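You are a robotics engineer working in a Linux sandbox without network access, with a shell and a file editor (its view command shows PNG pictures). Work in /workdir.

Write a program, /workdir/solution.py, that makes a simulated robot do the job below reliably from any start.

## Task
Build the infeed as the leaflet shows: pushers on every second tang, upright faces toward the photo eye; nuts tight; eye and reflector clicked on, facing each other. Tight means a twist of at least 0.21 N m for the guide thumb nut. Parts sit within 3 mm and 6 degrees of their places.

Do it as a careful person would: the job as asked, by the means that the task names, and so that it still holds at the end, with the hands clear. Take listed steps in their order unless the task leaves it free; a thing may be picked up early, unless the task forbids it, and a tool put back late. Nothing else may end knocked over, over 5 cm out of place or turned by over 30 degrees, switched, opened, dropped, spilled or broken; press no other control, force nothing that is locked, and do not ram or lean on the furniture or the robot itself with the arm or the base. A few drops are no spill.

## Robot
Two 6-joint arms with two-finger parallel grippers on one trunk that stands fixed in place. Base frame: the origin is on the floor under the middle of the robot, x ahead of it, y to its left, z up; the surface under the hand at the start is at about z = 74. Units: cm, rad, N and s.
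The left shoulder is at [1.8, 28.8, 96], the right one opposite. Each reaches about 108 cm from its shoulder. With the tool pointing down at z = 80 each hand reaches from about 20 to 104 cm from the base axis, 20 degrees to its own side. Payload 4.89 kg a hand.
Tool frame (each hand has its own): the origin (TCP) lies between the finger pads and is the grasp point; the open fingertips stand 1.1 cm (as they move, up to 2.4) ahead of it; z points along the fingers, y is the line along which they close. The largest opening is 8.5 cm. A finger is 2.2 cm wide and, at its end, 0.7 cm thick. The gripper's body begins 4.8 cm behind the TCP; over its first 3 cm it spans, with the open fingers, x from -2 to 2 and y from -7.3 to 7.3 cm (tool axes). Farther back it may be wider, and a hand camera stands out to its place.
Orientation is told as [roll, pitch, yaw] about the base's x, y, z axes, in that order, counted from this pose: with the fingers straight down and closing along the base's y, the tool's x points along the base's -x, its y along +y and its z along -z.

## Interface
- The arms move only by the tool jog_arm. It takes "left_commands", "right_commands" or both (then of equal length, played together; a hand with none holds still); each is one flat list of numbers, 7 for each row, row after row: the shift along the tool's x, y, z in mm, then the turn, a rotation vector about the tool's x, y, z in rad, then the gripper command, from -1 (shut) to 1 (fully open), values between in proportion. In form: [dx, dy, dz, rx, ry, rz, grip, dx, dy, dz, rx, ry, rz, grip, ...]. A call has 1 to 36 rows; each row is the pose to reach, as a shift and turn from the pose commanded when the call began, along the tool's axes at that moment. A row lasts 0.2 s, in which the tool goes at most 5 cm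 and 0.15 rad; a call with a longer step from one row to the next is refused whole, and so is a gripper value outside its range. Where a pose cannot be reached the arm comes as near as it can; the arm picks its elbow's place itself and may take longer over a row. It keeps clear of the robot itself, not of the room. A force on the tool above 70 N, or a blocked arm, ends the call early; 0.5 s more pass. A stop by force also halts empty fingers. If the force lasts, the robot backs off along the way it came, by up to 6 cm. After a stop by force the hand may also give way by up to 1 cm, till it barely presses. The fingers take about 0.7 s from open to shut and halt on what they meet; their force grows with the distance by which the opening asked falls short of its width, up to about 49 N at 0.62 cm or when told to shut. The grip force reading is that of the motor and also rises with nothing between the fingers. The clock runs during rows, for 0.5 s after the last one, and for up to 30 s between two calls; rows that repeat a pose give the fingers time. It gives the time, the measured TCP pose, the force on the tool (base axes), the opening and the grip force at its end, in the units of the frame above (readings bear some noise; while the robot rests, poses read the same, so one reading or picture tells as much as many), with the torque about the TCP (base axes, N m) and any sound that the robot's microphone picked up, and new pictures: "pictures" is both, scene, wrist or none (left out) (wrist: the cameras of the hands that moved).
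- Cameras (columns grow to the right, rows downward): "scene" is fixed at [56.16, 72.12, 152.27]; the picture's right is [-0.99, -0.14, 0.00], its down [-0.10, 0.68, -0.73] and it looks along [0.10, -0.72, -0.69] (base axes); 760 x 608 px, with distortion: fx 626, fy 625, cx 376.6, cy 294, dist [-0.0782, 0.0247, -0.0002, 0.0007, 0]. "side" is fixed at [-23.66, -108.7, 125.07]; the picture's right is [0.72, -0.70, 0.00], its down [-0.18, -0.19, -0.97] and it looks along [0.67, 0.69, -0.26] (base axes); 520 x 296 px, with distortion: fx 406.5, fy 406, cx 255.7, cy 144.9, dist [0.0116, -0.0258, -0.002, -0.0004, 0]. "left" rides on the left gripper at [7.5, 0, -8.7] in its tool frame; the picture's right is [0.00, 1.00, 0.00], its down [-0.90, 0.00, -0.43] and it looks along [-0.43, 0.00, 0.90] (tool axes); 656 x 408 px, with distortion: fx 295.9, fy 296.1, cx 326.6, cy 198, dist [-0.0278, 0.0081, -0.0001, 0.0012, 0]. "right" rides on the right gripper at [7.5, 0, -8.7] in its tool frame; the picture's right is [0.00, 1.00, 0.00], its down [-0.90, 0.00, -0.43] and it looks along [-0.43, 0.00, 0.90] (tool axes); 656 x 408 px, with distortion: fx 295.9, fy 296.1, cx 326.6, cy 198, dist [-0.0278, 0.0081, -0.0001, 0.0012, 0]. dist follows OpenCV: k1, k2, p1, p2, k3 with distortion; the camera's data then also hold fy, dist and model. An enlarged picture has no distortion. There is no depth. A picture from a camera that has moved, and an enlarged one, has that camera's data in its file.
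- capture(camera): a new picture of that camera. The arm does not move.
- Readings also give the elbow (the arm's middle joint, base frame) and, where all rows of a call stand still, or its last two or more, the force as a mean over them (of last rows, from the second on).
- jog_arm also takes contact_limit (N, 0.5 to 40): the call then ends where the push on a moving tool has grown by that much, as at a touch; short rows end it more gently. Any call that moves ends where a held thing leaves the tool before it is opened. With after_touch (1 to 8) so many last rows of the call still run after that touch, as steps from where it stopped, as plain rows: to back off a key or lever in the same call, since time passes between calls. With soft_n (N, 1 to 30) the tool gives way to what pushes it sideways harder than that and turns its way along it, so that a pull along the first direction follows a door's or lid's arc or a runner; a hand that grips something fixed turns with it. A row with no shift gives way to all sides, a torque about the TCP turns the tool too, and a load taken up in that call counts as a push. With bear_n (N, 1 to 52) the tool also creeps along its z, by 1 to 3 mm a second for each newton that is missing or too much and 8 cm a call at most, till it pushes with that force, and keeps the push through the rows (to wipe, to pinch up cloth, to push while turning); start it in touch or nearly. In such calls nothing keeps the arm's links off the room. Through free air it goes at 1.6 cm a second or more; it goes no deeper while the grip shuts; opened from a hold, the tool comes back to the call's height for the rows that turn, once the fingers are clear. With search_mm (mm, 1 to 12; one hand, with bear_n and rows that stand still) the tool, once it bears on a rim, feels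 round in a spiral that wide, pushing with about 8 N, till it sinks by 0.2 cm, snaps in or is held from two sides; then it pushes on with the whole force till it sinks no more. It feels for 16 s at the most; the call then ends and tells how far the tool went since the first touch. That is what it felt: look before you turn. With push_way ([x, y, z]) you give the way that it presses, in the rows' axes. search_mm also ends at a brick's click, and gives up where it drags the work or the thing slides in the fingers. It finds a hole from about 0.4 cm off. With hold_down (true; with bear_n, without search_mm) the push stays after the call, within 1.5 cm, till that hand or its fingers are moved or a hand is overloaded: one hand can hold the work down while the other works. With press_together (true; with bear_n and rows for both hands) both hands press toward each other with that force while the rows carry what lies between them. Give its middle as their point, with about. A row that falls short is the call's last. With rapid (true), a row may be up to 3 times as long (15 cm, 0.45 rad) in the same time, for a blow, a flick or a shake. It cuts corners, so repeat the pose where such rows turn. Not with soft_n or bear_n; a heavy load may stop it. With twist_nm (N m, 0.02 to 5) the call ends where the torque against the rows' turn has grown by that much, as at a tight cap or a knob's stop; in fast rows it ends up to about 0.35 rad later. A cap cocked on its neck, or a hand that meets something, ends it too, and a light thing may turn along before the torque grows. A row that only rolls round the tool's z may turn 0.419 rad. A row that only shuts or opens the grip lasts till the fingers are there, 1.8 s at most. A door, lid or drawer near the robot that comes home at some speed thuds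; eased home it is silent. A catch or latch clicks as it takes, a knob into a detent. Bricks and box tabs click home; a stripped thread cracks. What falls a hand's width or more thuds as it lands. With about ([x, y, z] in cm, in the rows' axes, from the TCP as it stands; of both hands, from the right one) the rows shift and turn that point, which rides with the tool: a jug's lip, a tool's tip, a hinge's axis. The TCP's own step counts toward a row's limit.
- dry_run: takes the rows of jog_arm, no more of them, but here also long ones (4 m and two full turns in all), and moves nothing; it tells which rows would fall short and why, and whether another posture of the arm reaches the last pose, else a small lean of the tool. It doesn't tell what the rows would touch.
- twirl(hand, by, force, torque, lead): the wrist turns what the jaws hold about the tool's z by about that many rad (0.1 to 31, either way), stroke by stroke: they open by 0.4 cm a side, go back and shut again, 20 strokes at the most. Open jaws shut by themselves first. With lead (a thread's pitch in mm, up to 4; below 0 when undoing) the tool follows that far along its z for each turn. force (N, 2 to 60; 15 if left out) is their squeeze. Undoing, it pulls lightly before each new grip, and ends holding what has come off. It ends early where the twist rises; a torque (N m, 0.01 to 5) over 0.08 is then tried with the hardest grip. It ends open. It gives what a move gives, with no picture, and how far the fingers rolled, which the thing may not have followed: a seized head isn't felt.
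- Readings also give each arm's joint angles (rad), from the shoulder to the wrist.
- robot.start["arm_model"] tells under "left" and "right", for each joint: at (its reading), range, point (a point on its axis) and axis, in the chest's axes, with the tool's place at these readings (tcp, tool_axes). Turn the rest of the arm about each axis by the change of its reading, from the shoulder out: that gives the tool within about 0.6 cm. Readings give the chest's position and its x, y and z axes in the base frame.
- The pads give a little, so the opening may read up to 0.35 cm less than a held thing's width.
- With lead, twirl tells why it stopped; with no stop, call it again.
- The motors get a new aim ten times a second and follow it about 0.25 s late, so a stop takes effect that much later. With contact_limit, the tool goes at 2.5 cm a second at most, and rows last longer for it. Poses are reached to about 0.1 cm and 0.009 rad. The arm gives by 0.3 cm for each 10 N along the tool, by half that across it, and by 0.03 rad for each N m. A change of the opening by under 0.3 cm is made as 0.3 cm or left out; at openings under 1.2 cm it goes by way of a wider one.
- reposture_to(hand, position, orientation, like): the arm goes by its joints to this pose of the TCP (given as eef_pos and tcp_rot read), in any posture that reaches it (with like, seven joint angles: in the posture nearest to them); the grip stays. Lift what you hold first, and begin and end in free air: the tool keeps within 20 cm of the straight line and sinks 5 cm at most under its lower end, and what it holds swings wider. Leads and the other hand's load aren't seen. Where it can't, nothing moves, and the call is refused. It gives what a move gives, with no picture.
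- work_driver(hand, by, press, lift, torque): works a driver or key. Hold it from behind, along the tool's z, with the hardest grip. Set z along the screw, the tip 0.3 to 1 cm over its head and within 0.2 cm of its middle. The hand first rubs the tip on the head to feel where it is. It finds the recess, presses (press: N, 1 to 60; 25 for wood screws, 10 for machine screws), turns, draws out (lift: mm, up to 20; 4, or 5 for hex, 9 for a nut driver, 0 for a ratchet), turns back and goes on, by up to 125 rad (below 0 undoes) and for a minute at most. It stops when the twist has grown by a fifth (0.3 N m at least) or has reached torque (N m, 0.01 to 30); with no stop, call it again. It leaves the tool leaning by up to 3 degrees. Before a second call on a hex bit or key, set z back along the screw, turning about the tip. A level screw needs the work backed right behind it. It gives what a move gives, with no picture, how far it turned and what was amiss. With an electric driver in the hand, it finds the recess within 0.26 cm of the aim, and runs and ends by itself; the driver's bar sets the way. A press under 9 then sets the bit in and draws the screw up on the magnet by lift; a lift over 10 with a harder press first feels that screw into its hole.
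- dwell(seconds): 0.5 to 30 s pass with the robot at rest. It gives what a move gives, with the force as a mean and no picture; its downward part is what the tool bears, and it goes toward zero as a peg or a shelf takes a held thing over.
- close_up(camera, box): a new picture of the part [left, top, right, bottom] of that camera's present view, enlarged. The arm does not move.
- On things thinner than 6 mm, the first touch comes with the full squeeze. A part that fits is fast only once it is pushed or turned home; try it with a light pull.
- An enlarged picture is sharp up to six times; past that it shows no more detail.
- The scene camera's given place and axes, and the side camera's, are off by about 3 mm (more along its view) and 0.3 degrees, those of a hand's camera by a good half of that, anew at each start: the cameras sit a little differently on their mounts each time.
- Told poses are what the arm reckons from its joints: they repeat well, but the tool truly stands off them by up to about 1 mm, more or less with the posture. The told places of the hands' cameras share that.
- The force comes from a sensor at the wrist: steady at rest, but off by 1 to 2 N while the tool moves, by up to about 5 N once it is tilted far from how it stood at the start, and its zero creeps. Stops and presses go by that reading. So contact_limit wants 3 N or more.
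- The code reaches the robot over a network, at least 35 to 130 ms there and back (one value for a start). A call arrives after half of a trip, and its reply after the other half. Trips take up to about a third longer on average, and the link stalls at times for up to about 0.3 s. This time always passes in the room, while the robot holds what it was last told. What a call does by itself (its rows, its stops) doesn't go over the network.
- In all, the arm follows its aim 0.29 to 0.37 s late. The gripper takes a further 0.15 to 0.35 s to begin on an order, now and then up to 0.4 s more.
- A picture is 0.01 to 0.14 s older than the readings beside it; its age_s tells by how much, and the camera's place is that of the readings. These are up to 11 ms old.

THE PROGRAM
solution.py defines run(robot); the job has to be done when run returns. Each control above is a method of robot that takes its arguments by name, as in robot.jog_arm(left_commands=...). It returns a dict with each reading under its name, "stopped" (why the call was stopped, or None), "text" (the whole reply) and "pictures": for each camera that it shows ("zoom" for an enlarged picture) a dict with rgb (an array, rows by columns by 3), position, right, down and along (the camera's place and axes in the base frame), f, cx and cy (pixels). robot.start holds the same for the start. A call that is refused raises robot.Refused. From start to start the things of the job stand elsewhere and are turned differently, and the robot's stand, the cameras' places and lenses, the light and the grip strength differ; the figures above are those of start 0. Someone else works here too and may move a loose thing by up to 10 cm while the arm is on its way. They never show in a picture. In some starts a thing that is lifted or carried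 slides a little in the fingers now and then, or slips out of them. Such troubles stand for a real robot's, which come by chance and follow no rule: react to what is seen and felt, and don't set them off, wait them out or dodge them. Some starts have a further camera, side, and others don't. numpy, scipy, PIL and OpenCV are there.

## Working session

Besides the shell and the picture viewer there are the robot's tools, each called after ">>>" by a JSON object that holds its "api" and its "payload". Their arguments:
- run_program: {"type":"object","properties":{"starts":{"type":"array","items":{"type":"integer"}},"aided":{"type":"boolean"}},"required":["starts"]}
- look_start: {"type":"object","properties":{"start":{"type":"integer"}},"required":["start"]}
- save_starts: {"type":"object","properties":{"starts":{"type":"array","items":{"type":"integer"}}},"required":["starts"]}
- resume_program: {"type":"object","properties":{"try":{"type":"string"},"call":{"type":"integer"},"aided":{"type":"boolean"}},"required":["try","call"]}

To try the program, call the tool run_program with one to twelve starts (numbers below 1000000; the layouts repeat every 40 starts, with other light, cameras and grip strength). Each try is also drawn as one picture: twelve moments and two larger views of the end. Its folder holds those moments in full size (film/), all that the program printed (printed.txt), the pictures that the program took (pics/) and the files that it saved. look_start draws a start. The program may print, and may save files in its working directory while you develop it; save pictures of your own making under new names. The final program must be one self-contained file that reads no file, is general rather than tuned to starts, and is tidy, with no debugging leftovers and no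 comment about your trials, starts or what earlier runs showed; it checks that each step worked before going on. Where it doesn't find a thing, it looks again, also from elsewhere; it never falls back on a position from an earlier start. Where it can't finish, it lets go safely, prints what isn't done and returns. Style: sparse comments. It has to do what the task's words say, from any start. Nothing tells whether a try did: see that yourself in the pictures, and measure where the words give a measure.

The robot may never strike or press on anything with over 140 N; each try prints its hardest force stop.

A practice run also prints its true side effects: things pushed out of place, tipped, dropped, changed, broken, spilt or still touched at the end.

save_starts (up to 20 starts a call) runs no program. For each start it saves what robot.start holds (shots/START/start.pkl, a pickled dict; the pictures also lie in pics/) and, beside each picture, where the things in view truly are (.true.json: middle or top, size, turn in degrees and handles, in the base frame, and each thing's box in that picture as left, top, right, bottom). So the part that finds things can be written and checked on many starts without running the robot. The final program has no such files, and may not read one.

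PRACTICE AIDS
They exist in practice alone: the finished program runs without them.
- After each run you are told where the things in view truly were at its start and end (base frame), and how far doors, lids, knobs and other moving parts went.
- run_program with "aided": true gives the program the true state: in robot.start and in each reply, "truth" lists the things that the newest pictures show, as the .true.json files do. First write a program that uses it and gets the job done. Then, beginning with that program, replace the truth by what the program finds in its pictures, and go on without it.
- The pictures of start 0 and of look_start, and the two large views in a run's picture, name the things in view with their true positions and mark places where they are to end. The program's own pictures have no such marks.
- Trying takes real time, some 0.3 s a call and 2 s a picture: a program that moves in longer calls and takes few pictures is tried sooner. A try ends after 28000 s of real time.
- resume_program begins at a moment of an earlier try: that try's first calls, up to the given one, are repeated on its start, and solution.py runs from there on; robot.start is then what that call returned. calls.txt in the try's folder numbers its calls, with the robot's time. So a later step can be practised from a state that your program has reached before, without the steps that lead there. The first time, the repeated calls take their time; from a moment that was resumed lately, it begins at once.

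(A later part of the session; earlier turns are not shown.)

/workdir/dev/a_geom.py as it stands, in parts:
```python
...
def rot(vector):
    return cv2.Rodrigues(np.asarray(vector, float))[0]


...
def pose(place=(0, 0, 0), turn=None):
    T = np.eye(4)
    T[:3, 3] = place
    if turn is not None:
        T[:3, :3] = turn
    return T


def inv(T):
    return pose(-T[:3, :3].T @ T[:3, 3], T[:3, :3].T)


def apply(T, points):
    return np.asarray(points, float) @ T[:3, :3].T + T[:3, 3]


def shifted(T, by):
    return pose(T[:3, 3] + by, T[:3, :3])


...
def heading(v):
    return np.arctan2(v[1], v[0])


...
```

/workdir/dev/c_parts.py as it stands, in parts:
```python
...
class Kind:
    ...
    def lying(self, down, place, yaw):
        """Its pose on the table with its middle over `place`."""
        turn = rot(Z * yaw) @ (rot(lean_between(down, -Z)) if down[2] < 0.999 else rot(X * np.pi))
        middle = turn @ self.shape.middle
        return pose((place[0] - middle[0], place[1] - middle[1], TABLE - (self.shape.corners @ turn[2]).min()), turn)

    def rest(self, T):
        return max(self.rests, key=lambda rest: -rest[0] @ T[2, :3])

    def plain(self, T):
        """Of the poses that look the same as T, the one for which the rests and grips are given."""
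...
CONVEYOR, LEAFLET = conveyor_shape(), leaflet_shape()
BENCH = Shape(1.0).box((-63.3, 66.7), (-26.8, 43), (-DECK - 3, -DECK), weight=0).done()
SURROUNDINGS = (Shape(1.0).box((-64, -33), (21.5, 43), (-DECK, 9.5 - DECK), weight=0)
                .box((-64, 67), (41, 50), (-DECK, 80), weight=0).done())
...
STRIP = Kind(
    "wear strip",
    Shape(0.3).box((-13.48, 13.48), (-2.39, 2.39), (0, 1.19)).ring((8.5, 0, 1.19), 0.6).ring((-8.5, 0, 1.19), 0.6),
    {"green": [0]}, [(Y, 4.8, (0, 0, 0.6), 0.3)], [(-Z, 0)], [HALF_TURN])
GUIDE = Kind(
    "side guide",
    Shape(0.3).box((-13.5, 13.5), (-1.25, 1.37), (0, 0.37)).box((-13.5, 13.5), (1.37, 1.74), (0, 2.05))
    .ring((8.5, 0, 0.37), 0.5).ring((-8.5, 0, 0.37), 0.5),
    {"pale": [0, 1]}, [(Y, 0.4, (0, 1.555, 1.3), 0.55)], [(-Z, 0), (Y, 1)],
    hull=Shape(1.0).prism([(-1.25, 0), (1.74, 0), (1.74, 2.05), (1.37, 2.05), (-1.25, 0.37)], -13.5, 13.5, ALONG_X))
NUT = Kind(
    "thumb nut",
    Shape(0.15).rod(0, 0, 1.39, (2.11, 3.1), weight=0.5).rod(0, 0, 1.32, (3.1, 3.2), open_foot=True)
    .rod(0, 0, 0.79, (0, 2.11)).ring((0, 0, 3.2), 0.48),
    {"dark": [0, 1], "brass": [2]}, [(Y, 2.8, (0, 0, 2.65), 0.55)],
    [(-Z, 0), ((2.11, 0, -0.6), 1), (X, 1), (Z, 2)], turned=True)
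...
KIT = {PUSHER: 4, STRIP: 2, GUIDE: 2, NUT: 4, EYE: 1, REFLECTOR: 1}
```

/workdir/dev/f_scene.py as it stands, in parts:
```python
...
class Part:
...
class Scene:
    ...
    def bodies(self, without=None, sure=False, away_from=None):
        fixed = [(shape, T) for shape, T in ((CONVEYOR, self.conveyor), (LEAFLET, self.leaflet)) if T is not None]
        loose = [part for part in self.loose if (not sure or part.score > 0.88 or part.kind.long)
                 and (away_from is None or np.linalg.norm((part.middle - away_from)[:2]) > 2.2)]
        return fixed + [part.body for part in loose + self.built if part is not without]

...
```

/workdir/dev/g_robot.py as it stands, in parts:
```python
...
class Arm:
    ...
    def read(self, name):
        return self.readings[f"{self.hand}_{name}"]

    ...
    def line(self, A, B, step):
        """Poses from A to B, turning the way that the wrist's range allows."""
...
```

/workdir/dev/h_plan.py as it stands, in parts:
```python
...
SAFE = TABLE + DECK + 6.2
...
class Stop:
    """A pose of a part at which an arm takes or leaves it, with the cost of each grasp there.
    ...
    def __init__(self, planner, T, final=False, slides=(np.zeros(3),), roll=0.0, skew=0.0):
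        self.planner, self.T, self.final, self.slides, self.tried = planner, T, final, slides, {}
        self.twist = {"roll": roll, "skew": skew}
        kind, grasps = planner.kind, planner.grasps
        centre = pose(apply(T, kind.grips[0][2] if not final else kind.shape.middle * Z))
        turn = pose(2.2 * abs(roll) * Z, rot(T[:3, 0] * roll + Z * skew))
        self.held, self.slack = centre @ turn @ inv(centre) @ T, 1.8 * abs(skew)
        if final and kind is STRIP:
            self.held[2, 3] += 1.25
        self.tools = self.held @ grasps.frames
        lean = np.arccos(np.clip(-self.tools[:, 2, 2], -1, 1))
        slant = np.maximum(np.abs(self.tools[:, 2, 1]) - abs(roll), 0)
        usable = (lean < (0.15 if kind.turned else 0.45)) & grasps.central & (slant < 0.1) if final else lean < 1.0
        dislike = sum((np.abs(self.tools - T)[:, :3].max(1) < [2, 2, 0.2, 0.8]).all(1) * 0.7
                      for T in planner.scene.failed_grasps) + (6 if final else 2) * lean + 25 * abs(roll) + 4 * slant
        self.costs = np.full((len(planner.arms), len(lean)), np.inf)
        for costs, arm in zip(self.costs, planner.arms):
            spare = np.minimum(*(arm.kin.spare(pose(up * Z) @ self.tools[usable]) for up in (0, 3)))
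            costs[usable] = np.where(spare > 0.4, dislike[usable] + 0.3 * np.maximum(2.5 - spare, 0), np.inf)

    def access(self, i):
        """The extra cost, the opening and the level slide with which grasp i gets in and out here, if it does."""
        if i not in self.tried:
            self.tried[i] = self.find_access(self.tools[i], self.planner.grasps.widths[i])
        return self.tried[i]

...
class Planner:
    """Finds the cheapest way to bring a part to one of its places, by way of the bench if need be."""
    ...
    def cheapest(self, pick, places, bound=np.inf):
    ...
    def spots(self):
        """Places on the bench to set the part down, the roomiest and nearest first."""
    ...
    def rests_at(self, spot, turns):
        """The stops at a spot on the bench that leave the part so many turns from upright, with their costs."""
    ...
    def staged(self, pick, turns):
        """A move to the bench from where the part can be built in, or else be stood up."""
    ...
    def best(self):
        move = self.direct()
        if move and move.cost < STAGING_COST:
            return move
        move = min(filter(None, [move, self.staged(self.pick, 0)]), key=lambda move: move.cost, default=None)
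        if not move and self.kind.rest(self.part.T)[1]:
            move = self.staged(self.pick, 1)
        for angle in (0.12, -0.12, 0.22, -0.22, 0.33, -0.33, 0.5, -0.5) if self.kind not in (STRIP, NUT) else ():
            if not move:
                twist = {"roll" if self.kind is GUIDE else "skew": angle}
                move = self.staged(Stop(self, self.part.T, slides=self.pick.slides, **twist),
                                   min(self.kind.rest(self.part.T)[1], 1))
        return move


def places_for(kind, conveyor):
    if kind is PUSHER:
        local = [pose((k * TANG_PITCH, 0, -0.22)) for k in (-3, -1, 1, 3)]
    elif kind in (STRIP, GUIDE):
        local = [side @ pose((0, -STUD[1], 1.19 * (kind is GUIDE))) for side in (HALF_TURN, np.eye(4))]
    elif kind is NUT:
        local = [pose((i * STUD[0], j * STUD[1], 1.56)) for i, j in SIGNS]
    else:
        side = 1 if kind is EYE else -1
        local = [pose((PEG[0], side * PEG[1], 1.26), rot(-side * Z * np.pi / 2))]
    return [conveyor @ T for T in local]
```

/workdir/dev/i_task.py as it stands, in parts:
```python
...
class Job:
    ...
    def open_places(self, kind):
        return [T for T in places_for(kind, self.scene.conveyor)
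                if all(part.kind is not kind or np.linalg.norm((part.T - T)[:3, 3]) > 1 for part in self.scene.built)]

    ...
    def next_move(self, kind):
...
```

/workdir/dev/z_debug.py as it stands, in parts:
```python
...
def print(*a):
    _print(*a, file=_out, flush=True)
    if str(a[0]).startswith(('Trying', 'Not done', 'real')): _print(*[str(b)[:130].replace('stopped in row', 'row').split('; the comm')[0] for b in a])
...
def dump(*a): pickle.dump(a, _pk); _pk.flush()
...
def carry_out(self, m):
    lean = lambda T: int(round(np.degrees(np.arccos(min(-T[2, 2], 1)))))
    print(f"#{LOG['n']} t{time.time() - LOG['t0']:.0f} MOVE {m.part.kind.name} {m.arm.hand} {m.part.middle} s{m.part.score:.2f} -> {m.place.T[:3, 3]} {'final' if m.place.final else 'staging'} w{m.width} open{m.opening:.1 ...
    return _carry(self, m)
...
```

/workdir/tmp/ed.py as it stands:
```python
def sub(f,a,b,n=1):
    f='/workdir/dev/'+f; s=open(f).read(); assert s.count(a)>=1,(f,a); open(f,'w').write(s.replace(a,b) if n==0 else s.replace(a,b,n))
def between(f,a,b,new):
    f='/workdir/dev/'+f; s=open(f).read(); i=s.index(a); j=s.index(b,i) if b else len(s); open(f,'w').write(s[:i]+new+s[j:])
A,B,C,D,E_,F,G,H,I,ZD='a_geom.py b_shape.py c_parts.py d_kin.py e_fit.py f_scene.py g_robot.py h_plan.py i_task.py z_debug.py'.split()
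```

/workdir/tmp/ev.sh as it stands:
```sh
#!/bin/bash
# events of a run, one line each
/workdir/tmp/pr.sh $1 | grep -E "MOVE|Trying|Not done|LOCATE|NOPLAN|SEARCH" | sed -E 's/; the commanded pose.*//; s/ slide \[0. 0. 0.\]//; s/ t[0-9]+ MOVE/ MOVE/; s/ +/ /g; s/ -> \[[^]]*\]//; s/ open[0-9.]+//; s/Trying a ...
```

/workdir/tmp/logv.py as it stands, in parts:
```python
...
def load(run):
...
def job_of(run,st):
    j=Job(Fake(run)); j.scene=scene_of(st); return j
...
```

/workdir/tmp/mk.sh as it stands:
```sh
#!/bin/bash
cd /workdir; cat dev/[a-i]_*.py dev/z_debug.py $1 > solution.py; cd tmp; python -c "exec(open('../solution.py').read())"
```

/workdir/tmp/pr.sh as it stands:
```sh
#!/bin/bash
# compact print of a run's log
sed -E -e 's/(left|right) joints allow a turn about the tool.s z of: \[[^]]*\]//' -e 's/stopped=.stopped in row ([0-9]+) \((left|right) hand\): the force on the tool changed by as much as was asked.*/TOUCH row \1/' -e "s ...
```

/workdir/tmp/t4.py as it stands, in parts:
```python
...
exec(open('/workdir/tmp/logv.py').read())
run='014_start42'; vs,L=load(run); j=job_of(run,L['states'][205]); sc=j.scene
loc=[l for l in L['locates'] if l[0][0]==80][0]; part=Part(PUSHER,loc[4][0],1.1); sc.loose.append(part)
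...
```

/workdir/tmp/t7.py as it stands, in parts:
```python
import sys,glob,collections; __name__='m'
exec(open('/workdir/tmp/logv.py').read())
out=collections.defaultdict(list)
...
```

```bash
cd /workdir/tmp && cat > e1.py <<'EOF'
exec(open('/workdir/tmp/ed.py').read())
between(H,'        dislike = sum(','        self.costs = np.full','''        dislike = (6 if final else 2) * lean + 25 * abs(roll) + 4 * slant
        for failed in planner.scene.failed_grasps:
            off = inv(failed) @ self.tools
            dislike += (np.abs(off[:, 1, 1]) * off[:, 2, 2] > 0.95) & (np.linalg.norm(off[:, :3, 3], axis=1) < 0.8)
''')
EOF
python e1.py && ./mk.sh && cat > t8.py <<'EOF'
import sys; __name__='m'
exec(open('/workdir/tmp/logv.py').read())
run='014_start42'; vs,L=load(run); st=next(iter(L['states'].values())); j=job_of(run,st); sc=j.scene
sc.loose=[]
print(sc.conveyor[:3,3], sc.leaflet[:3,3])
rng=np.random.default_rng(1)
for kind in KIT:
    sc.built=[Part(k,T) for k in list(KIT)[:list(KIT).index(kind)] for T in places_for(k,sc.conveyor)]
    for down,turns in kind.rests:
        res=[]
        for trial in range(3):
            spot=apply(sc.conveyor,(rng.choice([-30,33]) if trial else 0,-17 if trial==0 else rng.uniform(-15,0),0))
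            part=Part(kind,kind.lying(down,spot,rng.uniform(0,6.3) if trial or not kind.long else np.pi/2)); sc.loose=[part]; steps=[]; t=time.time()
            for _ in range(5):
                m=Planner(sc,j.arms,part,j.open_places(kind)).best()
                if not m: steps.append('NONE'); break
                steps.append(f"w{m.width}"+('F' if m.place.final else ''))
                if m.place.final: break
                part.T=m.place.T
            res.append(f"{'>'.join(steps)} {time.time()-t:.0f}s")
        print(kind.name,down.round(1),turns,res,flush=True)
EOF
timeout 570 python t8.py
```

```text
[84.02  6.67 78.4 ] [108.17  -3.63  74.  ]
pusher [-0. -0. -1.] 0 ['w1.6F 0s', 'w1.6F 0s', 'w1.6F 0s']
pusher [0. 1. 0.] 1 ['w2.2>w1.6F 0s', 'w2.2>w1.6F 0s', 'w2.2>w1.6F 0s']
pusher [-0. -1. -0.] 1 ['w2.2>w1.6F 0s', 'w2.2>w1.6F 0s', 'w2.2>w1.6F 0s']
pusher [1. 0. 0.] 1 ['w1.6>w1.6F 0s', 'w1.6>w1.6F 0s', 'w1.6>w1.6F 0s']
pusher [-1. -0. -0.] 1 ['w1.6>w1.6F 0s', 'w1.6>w1.6F 0s', 'w1.6>w1.6F 0s']
pusher [-0.8  0.   0.5] 2 ['w1.6>w1.6>w1.6F 2s', 'w1.6>w1.6>w1.6F 2s', 'w1.6>w1.6>w1.6F 2s']
wear strip [-0. -0. -1.] 0 ['w4.8F 0s', 'w4.8F 0s', 'w4.8F 0s']
side guide [-0. -0. -1.] 0 ['w0.4F 0s', 'w0.4F 0s', 'w0.4F 0s']
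side guide [0. 1. 0.] 1 ['NONE 0s', 'NONE 0s', 'NONE 0s']
thumb nut [-0. -0. -1.] 0 ['w2.8F 0s', 'w2.8F 0s', 'w2.8F 0s']
thumb nut [ 1.   0.  -0.3] 1 ['w2.8>w2.8F 2s', 'w2.8>w2.8F 2s', 'w2.8>w2.8F 2s']
thumb nut [1. 0. 0.] 1 ['w2.8>w2.8F 2s', 'w2.8>w2.8F 2s', 'w2.8>w2.8F 2s']
thumb nut [0. 0. 1.] 2 ['w2.8>w2.8>w2.8F 6s', 'w2.8>w2.8>w2.8F 6s', 'w2.8>w2.8>w2.8F 6s']
photo eye [0. 1. 0.] 1 ['w3.6>w2.4F 0s', 'w3.6>w3.6>w2.4F 3s', 'w3.6>w2.4F 0s']
photo eye [-0. -1. -0.] 1 ['w3.6>w2.4F 0s', 'w3.6>w2.4F 0s', 'w3.6>w2.4F 0s']
photo eye [-0. -0. -1.] 0 ['w2.4F 0s', 'w2.4F 0s', 'w2.4F 0s']
photo eye [0. 0. 1.] 2 ['w2.4>w2.4>w2.4F 3s', 'w2.4>w2.4>w2.4F 3s', 'w2.4>w2.4F 3s']
photo eye [ 1.   0.  -0.2] 1 ['w2.4>w2.4F 0s', 'w2.4>w2.4F 0s', 'w2.4>w2.4F 0s']
photo eye [-0.9  0.  -0.3] 1 ['w2.4F 0s', 'w2.4F 0s', 'w2.4F 0s']
reflector [-1. -0. -0.] 1 ['w2.4>w2.4F 0s', 'w2.4>w2.4F 0s', 'w2.4>w2.4F 0s']
reflector [-0. -0. -1.] 0 ['w2.4F 0s', 'w2.4F 0s', 'w2.4F 0s']
reflector [0. 1. 0.] 1 ['w2.15>w2.4F 0s', 'w2.15>w2.4F 0s', 'w2.15>w2.4F 0s']
reflector [-0. -1. -0.] 1 ['w2.15>w2.4F 0s', 'w2.15>w2.4F 0s', 'w2.15>w2.4F 0s']
reflector [1. 0. 0.] 1 ['w2.4>w2.4F 0s', 'w2.4>w2.4F 0s', 'w2.4>w2.4F 0s']
reflector [0. 0. 1.] 2 ['w2.4>w2.4>w2.4F 4s', 'w2.4>w2.4>w2.4F 3s', 'w2.4>w2.4>w2.4F 3s']
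```

>>> {"api": "run_program", "payload": {"starts": [65,50,52,57]}}

```text
start 65: the program ran to its end; ended at 1421 s after 393 calls; force stops 0; side effects: none; picture: runs/015_start65/film.png
truly, at the start (base frame, cm): chain pusher middle [74.0, 8.5, 76.3], turned -97.0 degrees; chain pusher middle [66.7, 9.1, 76.3], turned 168.0 degrees; chain pusher middle [72.2, -12.3, 76.3], turned 12.0 degrees; chain pusher middle [72.1, -18.2, 76.3], turned 93.0 degrees; wear strip middle [83.9, 23.8, 74.6], turned 2.0 degrees; side guide middle [91.3, -23.1, 75.0], turned 0.0 degrees; wear strip middle [79.3, 44.2, 74.6], turned 69.0 degrees; side guide middle [89.9, -31.0, 75.0], turned 4.0 degrees; guide thumb nut middle [76.6, 2.1, 75.6], turned 162.0 degrees; guide thumb nut middle [79.5, 12.3, 75.6], turned -54.0 degrees; guide thumb nut middle [96.8, 5.6, 75.6], turned 136.0 degrees; guide thumb nut middle [65.9, 18.2, 75.6], turned -140.0 degrees; photo eye middle [84.3, -49.3, 75.2], turned 66.0 degrees; reflector middle [75.4, -4.6, 75.1], turned -127.0 degrees
truly, at the end (base frame, cm): chain pusher middle [89.0, 13.1, 80.5], turned -90.0 degrees; chain pusher middle [89.0, -9.7, 80.5], turned -90.0 degrees; chain pusher middle [89.0, 5.5, 80.5], turned -90.0 degrees; chain pusher middle [89.0, -2.1, 80.5], turned -90.0 degrees; wear strip middle [92.5, 1.6, 79.1], turned -90.0 degrees; side guide middle [92.3, 1.7, 80.7], turned 90.0 degrees; wear strip middle [85.5, 1.7, 79.1], turned 90.0 degrees; side guide middle [85.7, 1.6, 80.7], turned -90.0 degrees; guide thumb nut middle [85.5, -6.8, 81.7], turned 167.0 degrees; guide thumb nut middle [92.5, -6.8, 81.7], turned 15.0 degrees; guide thumb nut middle [92.5, 10.2, 81.7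], turned 47.0 degrees; guide thumb nut middle [85.5, 10.2, 81.7], turned -143.0 degrees; photo eye middle [93.2, -14.5, 81.5], turned -90.0 degrees; reflector middle [85.2, -14.5, 81.5], turned -90.0 degrees
real time 1053 cpu 38 MB 492

start 50: the program ran to its end; ended at 1132 s after 366 calls; force stops 0; side effects: none; picture: runs/015_start50/film.png
truly, at the start (base frame, cm): chain pusher middle [75.3, 5.4, 76.3], turned -155.0 degrees; chain pusher middle [64.7, 10.8, 76.3], turned -33.0 degrees; chain pusher middle [62.8, 3.3, 76.3], turned 129.0 degrees; chain pusher middle [75.5, -0.9, 76.3], turned -44.0 degrees; wear strip middle [80.8, 24.6, 74.6], turned -16.0 degrees; side guide middle [82.4, -23.9, 75.0], turned 7.0 degrees; wear strip middle [88.4, 39.9, 74.6], turned 164.0 degrees; side guide middle [79.3, -30.1, 75.0], turned 0.0 degrees; guide thumb nut middle [72.3, -11.8, 75.6], turned 92.0 degrees; guide thumb nut middle [61.3, -13.2, 75.6], turned -143.0 degrees; guide thumb nut middle [71.7, -37.1, 75.6], turned -130.0 degrees; guide thumb nut middle [98.9, -7.0, 75.6], turned 34.0 degrees; photo eye middle [66.1, -46.1, 75.2], turned 14.0 degrees; reflector middle [89.1, -38.1, 75.1], turned 120.0 degrees
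truly, at the end (base frame, cm): chain pusher middle [84.0, 5.5, 80.5], turned -90.0 degrees; chain pusher middle [84.0, -9.7, 80.5], turned -90.0 degrees; chain pusher middle [84.0, -2.1, 80.5], turned -90.0 degrees; chain pusher middle [84.0, 13.1, 80.5], turned -90.0 degrees; wear strip middle [87.5, 1.7, 79.1], turned -90.0 degrees; side guide middle [87.2, 1.7, 80.7], turned 90.0 degrees; wear strip middle [80.5, 1.7, 79.1], turned 90.0 degrees; side guide middle [80.8, 1.6, 80.7], turned -90.0 degrees; guide thumb nut middle [80.5, 10.2, 81.7], turned -85.0 degrees; guide thumb nut middle [87.5, 10.2, 81.7], turned -57.0 degrees; guide thumb nut middle [80.5, -6.8, 81.7], turned -125.0 degrees; guide thumb nut middle [74.0, -4.4, 75.6], turned 170.0 degrees; photo eye middle [66.1, -46.1, 75.2], turned 14.0 degrees; reflector middle [89.1, -38.1, 75.1], turned 120.0 degrees
Trying again: the right arm was stopped on its way: row 8 (right hand): the held thing left the tool
Not done: a thumb nut could not be brought to its place. Still to fit: 1 x thumb nut, 1 x photo eye, 1 x reflector
real time 912 cpu 109 MB 441

start 52: the program ran to its end; ended at 1343 s after 381 calls; force stops 0; side effects: none; picture: runs/015_start52/film.png
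truly, at the start (base frame, cm): chain pusher middle [60.7, 24.0, 76.3], turned -16.0 degrees; chain pusher middle [73.1, 25.6, 76.3], turned 66.0 degrees; chain pusher middle [75.9, 9.1, 76.3], turned 152.0 degrees; chain pusher middle [69.0, 5.5, 76.3], turned 65.0 degrees; wear strip middle [80.2, 34.5, 74.6], turned -7.0 degrees; side guide middle [76.8, -12.6, 75.0], turned 6.0 degrees; wear strip middle [84.6, 50.1, 74.6], turned -7.0 degrees; side guide middle [88.8, -24.0, 75.0], turned -18.0 degrees; guide thumb nut middle [75.2, -4.5, 75.6], turned -121.0 degrees; guide thumb nut middle [67.6, 10.3, 75.6], turned 87.0 degrees; guide thumb nut middle [99.8, -12.5, 75.6], turned -152.0 degrees; guide thumb nut middle [96.7, 1.8, 75.6], turned 139.0 degrees; photo eye middle [61.6, -23.3, 75.2], turned -88.0 degrees; reflector middle [69.2, -5.7, 75.1], turned 4.0 degrees
truly, at the end (base frame, cm): chain pusher middle [84.0, 23.1, 80.5], turned -90.0 degrees; chain pusher middle [84.0, 7.8, 80.5], turned -90.0 degrees; chain pusher middle [84.0, 15.4, 80.5], turned -90.0 degrees; chain pusher middle [84.0, 0.3, 80.5], turned -90.0 degrees; wear strip middle [80.5, 11.7, 79.1], turned -90.0 degrees; side guide middle [87.3, 11.7, 80.7], turned 90.0 degrees; wear strip middle [87.5, 11.6, 79.1], turned -90.0 degrees; side guide middle [80.7, 11.7, 80.7], turned -90.0 degrees; guide thumb nut middle [87.5, 20.2, 81.7], turned 60.0 degrees; guide thumb nut middle [80.5, 3.2, 81.7], turned -89.0 degrees; guide thumb nut middle [87.5, 3.2, 81.7], turned 123.0 degrees; guide thumb nut middle [80.5, 20.2, 81.7], turned 138.0 degrees; photo eye middle [88.2, -4.5, 81.5], turned -90.0 degrees; reflector middle [80.2, -4.5, 81.5], turned -90.0 degrees
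real time 992 cpu 38 MB 450

start 57: the program ran to its end; ended at 1487 s after 452 calls; force stops 0; side effects: none; picture: runs/015_start57/film.png
truly, at the start (base frame, cm): chain pusher middle [55.9, 8.4, 76.3], turned 124.0 degrees; chain pusher middle [75.8, 24.5, 76.3], turned 144.0 degrees; chain pusher middle [86.9, 11.5, 76.3], turned -39.0 degrees; chain pusher middle [55.0, -9.5, 76.3], turned 99.0 degrees; wear strip middle [74.8, 31.8, 74.6], turned 178.0 degrees; side guide middle [82.9, -16.0, 75.0], turned -2.0 degrees; wear strip middle [73.5, 48.7, 74.6], turned 175.0 degrees; side guide middle [84.5, -28.3, 75.0], turned 172.0 degrees; guide thumb nut middle [68.1, -5.8, 75.6], turned -62.0 degrees; guide thumb nut middle [71.6, 10.4, 75.6], turned -85.0 degrees; guide thumb nut middle [68.8, 0.3, 75.6], turned 53.0 degrees; guide thumb nut middle [87.2, 5.2, 75.6], turned -39.0 degrees; photo eye middle [80.9, -40.2, 75.2], turned -160.0 degrees; reflector middle [61.8, 7.7, 75.1], turned 25.0 degrees
truly, at the end (base frame, cm): chain pusher middle [79.0, 2.9, 80.5], turned -90.0 degrees; chain pusher middle [79.0, 10.5, 80.5], turned -91.0 degrees; chain pusher middle [79.0, -4.7, 80.5], turned -90.0 degrees; chain pusher middle [79.0, 18.1, 80.5], turned -90.0 degrees; wear strip middle [75.5, 6.7, 79.1], turned 90.0 degrees; side guide middle [82.3, 6.7, 80.7], turned 90.0 degrees; wear strip middle [82.5, 6.7, 79.1], turned 90.0 degrees; side guide middle [75.7, 6.7, 80.7], turned -90.0 degrees; guide thumb nut middle [82.5, 15.2, 81.7], turned 119.0 degrees; guide thumb nut middle [75.5, 15.2, 81.7], turned 8.0 degrees; guide thumb nut middle [75.5, -1.8, 81.7], turned 146.0 degrees; guide thumb nut middle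 [82.5, -1.8, 81.7], turned -44.0 degrees; photo eye middle [83.2, -9.5, 81.5], turned -90.0 degrees; reflector middle [75.2, -9.5, 81.5], turned -90.0 degrees
Trying again: the left arm was stopped on its way: row 5 (left hand): the held thing left the tool
Trying again: the left arm was stopped on its way: row 13 (left hand): the held thing left the tool
real time 1176 cpu 68 MB 473
```

```bash
cd /workdir && tmp/ev.sh 015_start50 | tail -22; echo; tmp/ev.sh 015_start57 | grep -B1 -A6 '!'
```

```text
#163 MOVE wear strip left [80.79 24.34 74.59] s1.03 final w4.8 lean 0,0 cost 0.5
#180 MOVE side guide right [79.24 -30.13 75.03] s0.92 final w0.4 lean 0,0 cost 0.0
#198 MOVE side guide right [82.34 -23.86 75.03] s1.18 final w0.4 lean 0,0 cost 0.6
#229 MOVE thumb nut right [71.63 -37.12 75.6 ] s1.07 final w2.8 lean 0,0 cost 0.0
#255 MOVE thumb nut left [61.24 -13.27 75.6 ] s1.11 final w2.8 lean 0,0 cost 0.0
#281 MOVE thumb nut left [72.31 -11.93 75.6 ] s1.06 final w2.8 lean 0,0 cost 0.0
#307 MOVE thumb nut right [98.81 -6.83 75.6 ] s1.07 staging w2.8 lean 24,24 cost 5.0
#321 MOVE thumb nut right [67.94 -1.34 75.6 ] s1.01 final w2.8 lean 0,0 cost 0.0
  ! the right arm was stopped on its way: stopped in row 8 (right hand): the held thing left the tool
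 #333 SEARCH thumb nut from view 128
 #341 LOCATE thumb nut v[128, 129, 130, 131] 6s [73.96 -4.27 75.5 ] down [0.01 -0. 1. ] s0.96
#341 NOPLAN thumb nut 8s [73.96 -4.27 75.5 ] down [0.01 -0. 1. ]
 #341 SEARCH thumb nut from view 132
 #349 LOCATE thumb nut v[132, 133, 134, 135] 7s [73.96 -4.27 75.6 ] down [0. 0. 1.] s0.96
#349 NOPLAN thumb nut 9s [73.96 -4.27 75.6 ] down [0. 0. 1.]
 #349 SEARCH thumb nut from view 136
 #357 LOCATE thumb nut v[136, 137, 138, 139] 6s [73.97 -4.28 75.54] down [0.01 -0. 1. ] s0.96
#357 NOPLAN thumb nut 8s [73.97 -4.28 75.54] down [0.01 -0. 1. ]
 #357 SEARCH thumb nut from view 140
 #365 LOCATE thumb nut v[140, 141, 142, 143] 7s [73.97 -4.26 75.49] down [0. 0. 1.] s0.88
#365 NOPLAN thumb nut 9s [73.97 -4.26 75.49] down [0. 0. 1.]
Not done: a thumb nut could not be brought to its place. Still to fit: 1 x thumb nut, 1 x photo eye, 1 x reflector

#74 MOVE pusher left [75.75 24.42 76.28] s1.11 final w1.6 lean 0,0 cost 0.3
  ! the left arm was stopped on its way: stopped in row 5 (left hand): the held thing left the tool
 #86 SEARCH pusher from view 38
 #94 LOCATE pusher v[38, 39, 40, 41] 2s [80.54 25.65 74.79] down [-0. -1. -0.] s1.11
#94 MOVE pusher right [55.82 8.33 76.28] s1.12 final w1.6 lean 0,0 cost 0.0
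#114 MOVE pusher left [86.81 11.46 76.28] s1.08 staging w1.6 lean 0,0 cost 6.2
#128 MOVE pusher left [62.97 18.59 76.28] s0.98 final w1.6 lean 0,0 cost 0.0
#147 MOVE pusher left [80.54 25.65 74.79] s1.11 staging w2.2 lean 37,53 cost 8.7
--
#179 MOVE wear strip left [73.42 48.69 74.59] s1.16 final w4.8 lean 0,0 cost 0.0
  ! the left arm was stopped on its way: stopped in row 13 (left hand): the held thing left the tool
 #191 SEARCH wear strip from view 74
 #199 LOCATE wear strip v[74, 75, 76, 77] 10s [63.07 17.86 74.59] down [-0. -0. -1.] s0.98
#199 MOVE wear strip left [63.07 17.86 74.59] s0.98 final w4.8 lean 0,0 cost 0.0
#217 MOVE wear strip left [74.77 31.75 74.59] s1.13 final w4.8 lean 0,0 cost 0.0
#234 MOVE side guide right [84.49 -28.42 75.03] s0.82 final w0.4 lean 0,0 cost 0.0
#261 MOVE side guide left [82.87 -15.98 75.03] s1.03 final w0.4 lean 18,18 cost 4.6
```

View /workdir/runs/015_start50/film.png

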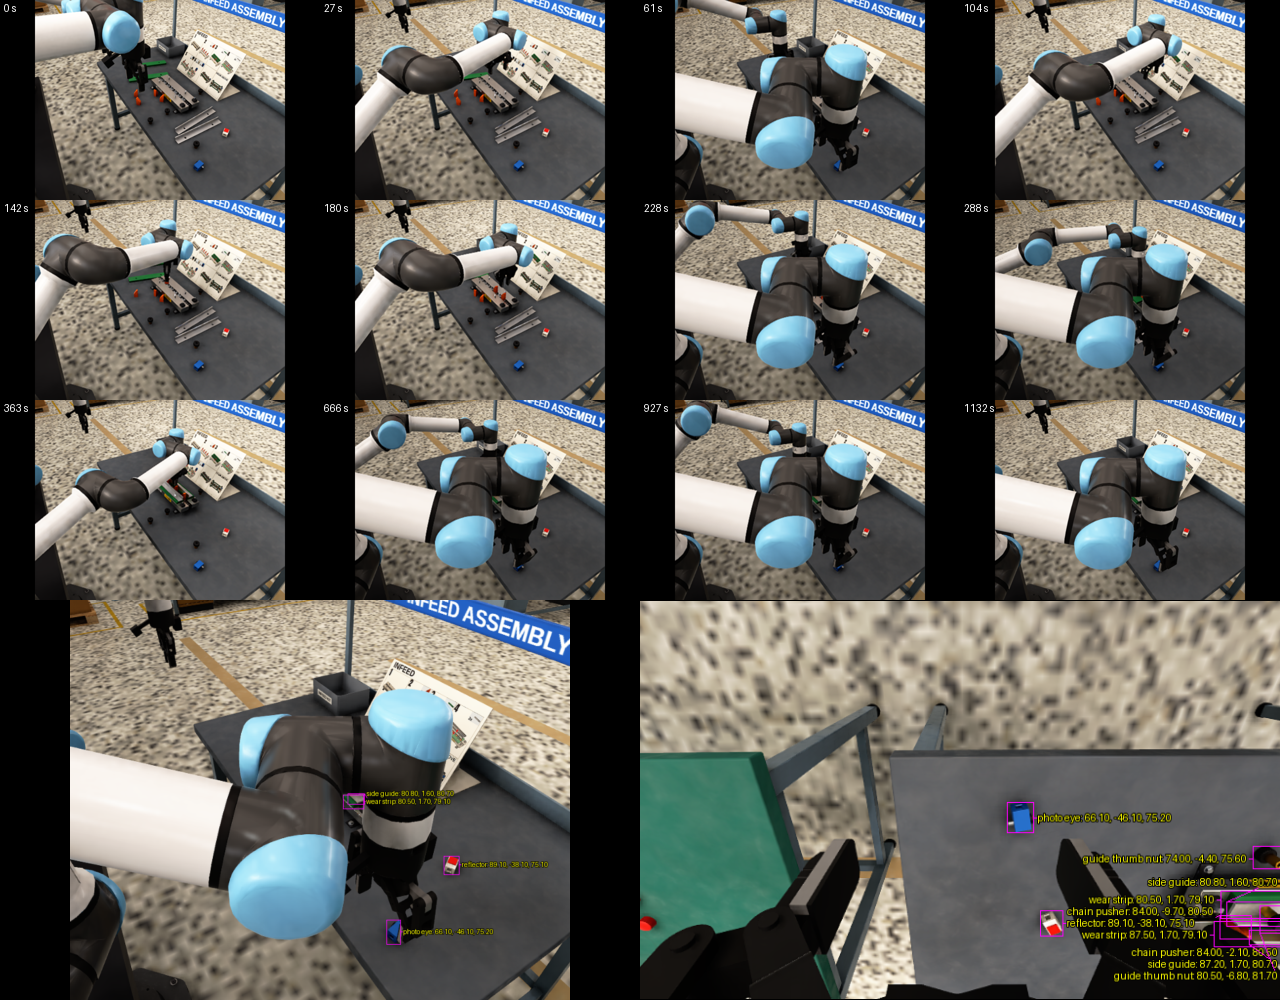

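```bash
cd /workdir/tmp && cat > t9.py <<'EOF'
import sys; __name__='m'
exec(open('/workdir/tmp/logv.py').read())
run='015_start50'; vs,L=load(run); print(L['states'].keys()); j=job_of(run,L['states'][341]); sc=j.scene
loc=L['locates'][0]; part=Part(NUT,loc[4][0],1.0); sc.loose=[p for p in sc.loose if p.kind is not NUT]+[part]
P=Planner(sc,j.arms,part,j.open_places(NUT))
print(part.T, NUT.rest(part.T))
m=P.cheapest(P.pick,[P.pick]); print('pickable',m is not None,'goals',[P.cheapest(g,[g]) is not None for g in P.goals])
ii=np.flatnonzero(np.isfinite(P.pick.costs).any(0)); ok=[i for i in ii if P.pick.access(i)]
print(len(ii),len(ok))
for i in ok[:40]: t=P.pick.tools[i]; print(t[:3,3],t[:3,2],t[:3,1])
t=time.time(); print(P.staged(P.pick,1),time.time()-t)
EOF
python t9.py
```

```text
dict_keys([33, 62, 82, 101, 121, 140, 163, 180, 198, 229, 255, 281, 307, 321, 333, 341, 349, 357, 365])
[[ 0.84  0.53  0.   64.71]
 [-0.53  0.84  0.   10.7 ]
 [ 0.    0.    1.   74.  ]
 [ 0.    0.    0.    1.  ]] (array([-0., -0., -1.]), 0)
pickable True goals [True, True, True, True]
3847 3672
[64.71 10.7  78.46] [ 0.  0. -1.] [0.53 0.84 0.  ]
[64.71 10.7  78.46] [ 0.  0. -1.] [-0.53 -0.84  0.  ]
[64.71 10.7  78.46] [ 0.  0. -1.] [0.3  0.95 0.  ]
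[64.71 10.7  78.46] [ 0.  0. -1.] [-0.3  -0.95  0.  ]
[64.71 10.7  78.46] [ 0.  0. -1.] [0.04 1.   0.  ]
[64.71 10.7  78.46] [ 0.  0. -1.] [-0.04 -1.    0.  ]
[64.71 10.7  78.46] [ 0.  0. -1.] [-0.22  0.98  0.  ]
[64.71 10.7  78.46] [ 0.  0. -1.] [ 0.22 -0.98  0.  ]
[64.71 10.7  78.46] [ 0.  0. -1.] [-0.46  0.89  0.  ]
[64.71 10.7  78.46] [ 0.  0. -1.] [ 0.46 -0.89  0.  ]
[64.71 10.7  78.46] [ 0.  0. -1.] [-0.68  0.74  0.  ]
[64.71 10.7  78.46] [ 0.  0. -1.] [ 0.68 -0.74  0.  ]
[64.71 10.7  78.46] [ 0.  0. -1.] [-0.84  0.53  0.  ]
[64.71 10.7  78.46] [ 0.  0. -1.] [ 0.84 -0.53  0.  ]
[64.71 10.7  78.46] [ 0.  0. -1.] [-0.95  0.3   0.  ]
[64.71 10.7  78.46] [ 0.  0. -1.] [ 0.95 -0.3   0.  ]
[64.71 10.7  78.46] [ 0.  0. -1.] [-1.    0.04  0.  ]
[64.71 10.7  78.46] [ 0.  0. -1.] [ 1.   -0.04  0.  ]
[64.71 10.7  78.46] [ 0.  0. -1.] [-0.98 -0.22  0.  ]
[64.71 10.7  78.46] [ 0.  0. -1.] [0.98 0.22 0.  ]
[64.71 10.7  78.46] [ 0.  0. -1.] [-0.89 -0.46  0.  ]
[64.71 10.7  78.46] [ 0.  0. -1.] [0.89 0.46 0.  ]
[64.71 10.7  78.46] [ 0.  0. -1.] [-0.74 -0.68  0.  ]
[64.71 10.7  78.46] [ 0.  0. -1.] [0.74 0.68 0.  ]
[64.71 10.7  78.76] [ 0.  0. -1.] [0.53 0.84 0.  ]
[64.71 10.7  78.76] [ 0.  0. -1.] [-0.53 -0.84  0.  ]
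[64.71 10.7  78.76] [ 0.  0. -1.] [0.3  0.95 0.  ]
[64.71 10.7  78.76] [ 0.  0. -1.] [-0.3  -0.95  0.  ]
[64.71 10.7  78.76] [ 0.  0. -1.] [0.04 1.   0.  ]
[64.71 10.7  78.76] [ 0.  0. -1.] [-0.04 -1.    0.  ]
[64.71 10.7  78.76] [ 0.  0. -1.] [-0.22  0.98  0.  ]
[64.71 10.7  78.76] [ 0.  0. -1.] [ 0.22 -0.98  0.  ]
[64.71 10.7  78.76] [ 0.  0. -1.] [-0.46  0.89  0.  ]
[64.71 10.7  78.76] [ 0.  0. -1.] [ 0.46 -0.89  0.  ]
[64.71 10.7  78.76] [ 0.  0. -1.] [-0.68  0.74  0.  ]
[64.71 10.7  78.76] [ 0.  0. -1.] [ 0.68 -0.74  0.  ]
[64.71 10.7  78.76] [ 0.  0. -1.] [-0.84  0.53  0.  ]
[64.71 10.7  78.76] [ 0.  0. -1.] [ 0.84 -0.53  0.  ]
[64.71 10.7  78.76] [ 0.  0. -1.] [-0.95  0.3   0.  ]
[64.71 10.7  78.76] [ 0.  0. -1.] [ 0.95 -0.3   0.  ]
<m.Move object at 0x7f1b4373b850> 3.0985405445098877
```

```bash
cd /workdir/tmp && sed -i "s/loc=L\['locates'\]\[0\]/loc=L['locates'][-4]/; s/ok\[:40\]/ok[:200:20]/" t9.py && python t9.py
```

```text
dict_keys([33, 62, 82, 101, 121, 140, 163, 180, 198, 229, 255, 281, 307, 321, 333, 341, 349, 357, 365])
[[-0.99  0.14  0.01 73.95]
 [ 0.14  0.99 -0.   -4.27]
 [-0.01  0.   -1.   77.1 ]
 [ 0.    0.    0.    1.  ]] (array([0., 0., 1.]), 2)
pickable True goals [True, True, True, True]
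2944 160
[72.69 -4.09 76.57] [ 0.71 -0.1  -0.7 ] [0.14 0.99 0.  ]
[73.41 -3.85 76.84] [ 0.4  -0.31 -0.86] [0.62 0.79 0.  ]
[73.92 -4.24 76.94] [ 0.21 -0.16 -0.96] [0.62 0.79 0.  ]
[74.25 -4.39 76.63] [ 0.13 -0.05 -0.99] [-0.39 -0.92 -0.  ]
[73.36 -4.19 76.56] [ 0.01 -0.   -1.  ] [-0.14 -0.99  0.  ]
[73.64 -4.22 76.62] [-0.12  0.02 -0.99] [-0.14 -0.99 -0.  ]
[73.45 -4.64 76.78] [ 0.22  0.15 -0.96] [-0.6   0.8  -0.01]
[73.4  -4.68 76.84] [ 0.41  0.3  -0.86] [ 0.6  -0.8   0.01]
None 5.442185401916504
```

```bash
cd /workdir/tmp && cat >> t9.py <<'EOF'
lean=lambda t: round(float(np.degrees(np.arccos(-t[2,2]))))
import collections
print(collections.Counter((lean(P.pick.tools[i]),round(float(np.degrees(heading(P.pick.tools[i][:3,2]))))) for i in ok if lean(P.pick.tools[i])>30))
extra,spot=P.spots()[0]; print(spot)
for cost,b in P.rests_at(spot,1):
    both=[i for i in ok if np.isfinite(b.costs[:,i]+P.pick.costs[:,i]).any()]
    print(b.T[2,:3],b.T[:3,2],len(both),[(lean(P.pick.tools[i]),lean(b.tools[i]),b.access(i) is not None) for i in both][:6])
EOF
python t9.py | tail -28
```

```text
[73.4  -4.68 76.84] [ 0.41  0.3  -0.86] [ 0.6  -0.8   0.01]
None 5.640433073043823
Counter({(46, -8): 2, (45, -23): 2, (45, -38): 2, (45, -53): 2, (38, -8): 2, (38, -23): 2, (38, -38): 2, (38, -53): 2, (31, -8): 2, (38, 51): 2, (38, 37): 2, (38, 22): 2, (38, 7): 2, (45, 37): 2, (45, 22): 2, (45, 7): 2})
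[67.94 -1.34 74.  ]
[-0.96  0.    0.27] [0.96 0.   0.27] 0 []
[-0.96  0.    0.27] [0.83 0.48 0.27] 0 []
[-0.96  0.    0.27] [0.48 0.83 0.27] 0 []
[-0.96  0.    0.27] [0.   0.96 0.27] 0 []
[-0.96  0.    0.27] [-0.48  0.83  0.27] 0 []
[-0.96  0.    0.27] [-0.83  0.48  0.27] 0 []
[-0.96  0.    0.27] [-0.96  0.    0.27] 0 []
[-0.96  0.    0.27] [-0.83 -0.48  0.27] 0 []
[-0.96  0.    0.27] [-0.48 -0.83  0.27] 0 []
[-0.96  0.    0.27] [-0.   -0.96  0.27] 0 []
[-0.96  0.    0.27] [ 0.48 -0.83  0.27] 0 []
[-0.96  0.    0.27] [ 0.83 -0.48  0.27] 0 []
[-1.  0.  0.] [1. 0. 0.] 0 []
[-1.  0.  0.] [0.87 0.5  0.  ] 0 []
[-1.  0.  0.] [0.5  0.87 0.  ] 0 []
[-1.  0.  0.] [0. 1. 0.] 0 []
[-1.  0.  0.] [-0.5   0.87  0.  ] 0 []
[-1.  0.  0.] [-0.87  0.5   0.  ] 0 []
[-1.  0.  0.] [-1.  0.  0.] 0 []
[-1.  0.  0.] [-0.87 -0.5   0.  ] 0 []
[-1.  0.  0.] [-0.5  -0.87  0.  ] 0 []
[-1.  0.  0.] [-0. -1.  0.] 0 []
[-1.  0.  0.] [ 0.5  -0.87  0.  ] 0 []
[-1.  0.  0.] [ 0.87 -0.5   0.  ] 0 []
```

```bash
cd /workdir/tmp && python -c "import mujoco" ; python -c "import pybullet"; python -c "import numba"; which gcc cc g++; cat > e1.py <<'EOF'
exec(open('/workdir/tmp/ed.py').read())
sub(H,'@ inv(centre) @ T, 1.8 * abs(skew)','@ inv(centre) @ T, 1.8 * abs(skew) * (not kind.turned)')
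between(H,'        if not move and self.kind.rest(self.part.T)[1]:','\n\ndef places_for','''        turns = self.kind.rest(self.part.T)[1]
        if not move and turns:
            move = self.staged(self.pick, 1)
        angles = [] if self.kind is STRIP else [0.12, 0.22, 0.33, 0.5]
        if self.kind.turned:
            angles = [np.pi, 2.6, 2.1, 1.6, 1.05, 0.5] * (turns == 2)
        for angle, sign in itertools.product(angles, (1, -1)):
            twist = {"roll" if self.kind is GUIDE else "skew": sign * angle}
            move = move or self.staged(Stop(self, self.part.T, slides=self.pick.slides, **twist), min(turns, 1))
        return move
''')
EOF
python e1.py; ./mk.sh; cat > t10.py <<'EOF'
import sys; __name__='m'
exec(open('/workdir/tmp/logv.py').read())
run='015_start50'; vs,L=load(run); j=job_of(run,L['states'][341]); sc=j.scene
loc=L['locates'][-4]; part=Part(NUT,loc[4][0],1.0); sc.loose=[p for p in sc.loose if p.kind is not NUT]+[part]
t=time.time(); m=Planner(sc,j.arms,part,j.open_places(NUT)).best(); print(m and (m.pick.twist,m.place.T),time.time()-t)
EOF
python t10.py
```

```text
({'roll': 0.0, 'skew': 3.141592653589793}, array([[ 0.  , -0.87,  0.5 , 67.14],
       [ 0.  ,  0.5 ,  0.87, -2.73],
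       [-1.  ,  0.  ,  0.  , 75.39],
       [ 0.  ,  0.  ,  0.  ,  1.  ]])) 9.783843994140625Traceback (most recent call last):
  File "<string>", line 1, in <module>
    import pybullet
ModuleNotFoundError: No module named 'pybullet'
Traceback (most recent call last):
  File "<string>", line 1, in <module>
    import numba
ModuleNotFoundError: No module named 'numba'
which: no gcc in (/usr/local/sbin:/usr/local/bin:/usr/sbin:/usr/bin:/sbin:/bin)
which: no cc in (/usr/local/sbin:/usr/local/bin:/usr/sbin:/usr/bin:/sbin:/bin)
which: no g++ in (/usr/local/sbin:/usr/local/bin:/usr/sbin:/usr/bin:/sbin:/bin)
```

```bash
cd /workdir/tmp && python -c "import mujoco; print(mujoco.__version__)"
```

```text
3.10.0
```

```bash
cd /workdir && for r in runs/011* runs/012* runs/015*; do f=$r/log.txt; [ -f $f ] || f=$r/printed.txt; grep -H -B12 "left the tool" $f | grep -E "MOVE|jog_arm.*left the tool" | sed -E 's/runs.//; s/.log.txt//; s/ +/ /g; s/ F \[.*stopped=.stopped in/ /; s/\((left|right) hand.*//; s/ s[01]\.[0-9]+//; s/ w[0-9].*//' | cut -c1-140; done; grep -h -A3 "slid between" runs/012*/log.txt runs/015*/log.txt | head
```

```text
011_start5/printed.txt-#279 t1053 MOVE photo eye right [ 75.56 -28.99 75.18] -> [ 57.1 -24.46 75.18] staging
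011_start5/printed.txt-#294 t1079 MOVE photo eye right [ 56.91 -26.25 75.18] -> [ 60.09 -23.17 74. ] staging
011_start5/printed.txt: #303 jog_arm {} tcp [ 57.1 -27.81 87.73]  row 6 
012_start10: #334 jog_arm {} tcp [ 61.84 -22.94 89.98]  row 15 
012_start16-#113 t200 MOVE wear strip left [70.17 42.45 74.59] -> [82.47 1.66 78.4 ] final
012_start16: #121 jog_arm {'contact_limit': 15} tcp [70.24 42.4 78.47]  row 5 
012_start16-#182 t353 MOVE side guide right [101.7 -33.26 75.03] -> [ 62.73 -22.34 74. ] staging
012_start16: #190 jog_arm {} tcp [ 96.51 -32.63 88.92]  row 6 
012_start16-#196 t374 MOVE side guide right [101.76 -34.35 75.03] -> [ 63.22 -22.34 74. ] staging
012_start16-#209 t404 MOVE side guide left [ 62.97 -22.34 75.03] -> [82.47 1.66 79.59] final
012_start16: #217 jog_arm {'contact_limit': 15} tcp [ 61.57 -22.5 80.2 ]  row 5 
012_start16: #381 jog_arm {} tcp [ 56.93 -27.33 88.3 ]  row 5 
015_start50-#307 t763 MOVE thumb nut right [98.81 -6.83 75.6 ] -> [67.94 -1.34 74. ] staging
015_start50-#321 t783 MOVE thumb nut right [67.94 -1.34 75.6 ] -> [87.44 -6.84 79.96] final
015_start50: #330 jog_arm {} tcp [82.64 -5.54 90.12]  row 8 
015_start57-#74 t120 MOVE pusher left [75.75 24.42 76.28] -> [79. 2.81 78.18] final
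015_start57: #83 jog_arm {} tcp [75.9 23.69 89.53]  row 5 
015_start57-#179 t286 MOVE wear strip left [73.42 48.69 74.59] -> [75.49 6.62 78.4 ] final
015_start57: #188 jog_arm {} tcp [75.04 15.21 87.98]  row 13 
Trying again: the thumb nut has slid between the fingers
   #239 RECOVER tcp [75.42 10.24 90.14] conveyor [78.97  1.68 78.4 ]
   #243 jog_arm {'contact_limit': 4} tcp [70.58 -7.35 78.51] F [ 0.6 -0.6  0.6] gap 2.81 stopped="stopped in row 9 (right hand): the force on the tool changed by as much as was asked; the commanded pose now lies on the row's line, as far along as the tool got" right joints allow a turn about the tool's z of: [2.618, -3.316] | stopped in row 9 (right hand): the force on the tool changed by as much as was asked; the commanded pose now lies on the row's line, as far along as the tool got
   #244 grip 4.4 -> gap 4.45 0.1 F [ 0.6 -0.6  0. ]
```

```bash
cd /workdir/tmp && cat > mc_gen.py <<'EOF'
# drop outcomes from my own physics model; writes mc.pkl
import sys,glob; __name__='m'
exec(open('/workdir/tmp/logv.py').read())
import mujoco
def q(T): x,y,z,w=Rotation.from_matrix(T[:3,:3]).as_quat(); return f'{w} {x} {y} {z}'
def model(bodies,kind):
    meshes={}; xml=''
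    def geoms(shape):
        out=''
        for i,s in enumerate(shape.solids):
            if shape is LEAFLET and i==2: continue
            n=f'm{id(shape)}_{i}'; meshes[n]=' '.join(map(str,(s/100).ravel())); out+=f'<geom type="mesh" mesh="{n}"/>'
        return out
    for shape,T in bodies: xml+=f'<body pos="{" ".join(map(str,T[:3,3]/100))}" quat="{q(T)}">{geoms(shape)}</body>'
    xml+=f'<body><freejoint/>{geoms(kind.shape)}</body>'
    a=''.join(f'<mesh name="{n}" vertex="{v}"/>' for n,v in meshes.items())
    return mujoco.MjModel.from_xml_string(f'<mujoco><option timestep="0.001" cone="elliptic"/><default><geom solref="0.005 0.6" friction="0.6 0.002 0.0001" condim="6" density="1500"/></default><asset>{a}</asset><worldbody>{xml}</worldbody></mujoco>')
rng=np.random.default_rng(0); out=[]
for r in sorted(glob.glob('/workdir/runs/012_*'))+sorted(glob.glob('/workdir/runs/015_*')):
    run=r.split('/')[-1]
    if not os.path.exists(r+'/log.pkl'): continue
    vs,L=load(run); del vs
    for n,st in L['states'].items():
        j=job_of(run,st); sc=j.scene
        kind=next((k for k in KIT if j.open_places(k)),None)
        m=kind and j.next_move(kind)
        if not m: continue
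        kind=m.part.kind; sc.loose.remove(m.part)
        M=model(sc.bodies()+[(BENCH,sc.conveyor),(SURROUNDINGS,sc.conveyor)],kind); D=mujoco.MjData(M)
        A,B=m.pick.tools[m.index],m.place.tools[m.index]; H=inv(m.grasp)
        def up(T): 
            low=min(apply(T@H,kind.shape.corners)[:,2].min()-1,T[2,3]-2); return shifted(T,Z*max(SAFE-low,0))
        path=m.arm.line(up(A),up(B),4.2)
        for k in range(6):
            u=rng.random(); v=np.zeros(3)
            if u<0.3: T=shifted(A,Z*rng.uniform(3,up(A)[2,3]-A[2,3])); v=Z*10
            else:
                i=rng.integers(len(path)); T=path[i]; v=(path[min(i+1,len(path)-1)]-T)[:3,3]/0.2
            T=T@H@pose(turn=rot(rng.normal(0,0.1,3)))
            mujoco.mj_resetData(M,D); D.qpos[:3]=T[:3,3]/100; D.qpos[3:]=list(map(float,q(T).split())); D.qvel[:3]=v/100; D.qvel[3:]=rng.normal(0,0.5 if kind.long else 2.5,3)
            mujoco.mj_step(M,D,2500)
            w,x,y,z=D.qpos[3:]; E=kind.plain(pose(D.qpos[:3]*100,Rotation.from_quat([x,y,z,w]).as_matrix()))
            out.append(dict(run=run,st=dict(st,loose=[(p.kind.name,p.T,p.score) for p in sc.loose]),kind=kind.name,T=E,start=T))
    print(run,len(out),flush=True)
pickle.dump(out,open('mc.pkl','wb'))
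EOF
timeout 570 python mc_gen.py
```

```text
012_start1 96
012_start10 210
012_start16 348
012_start2 456
012_start27 582
012_start7 690
015_start50 780
015_start52 888
015_start57 1026
015_start65 1128
```

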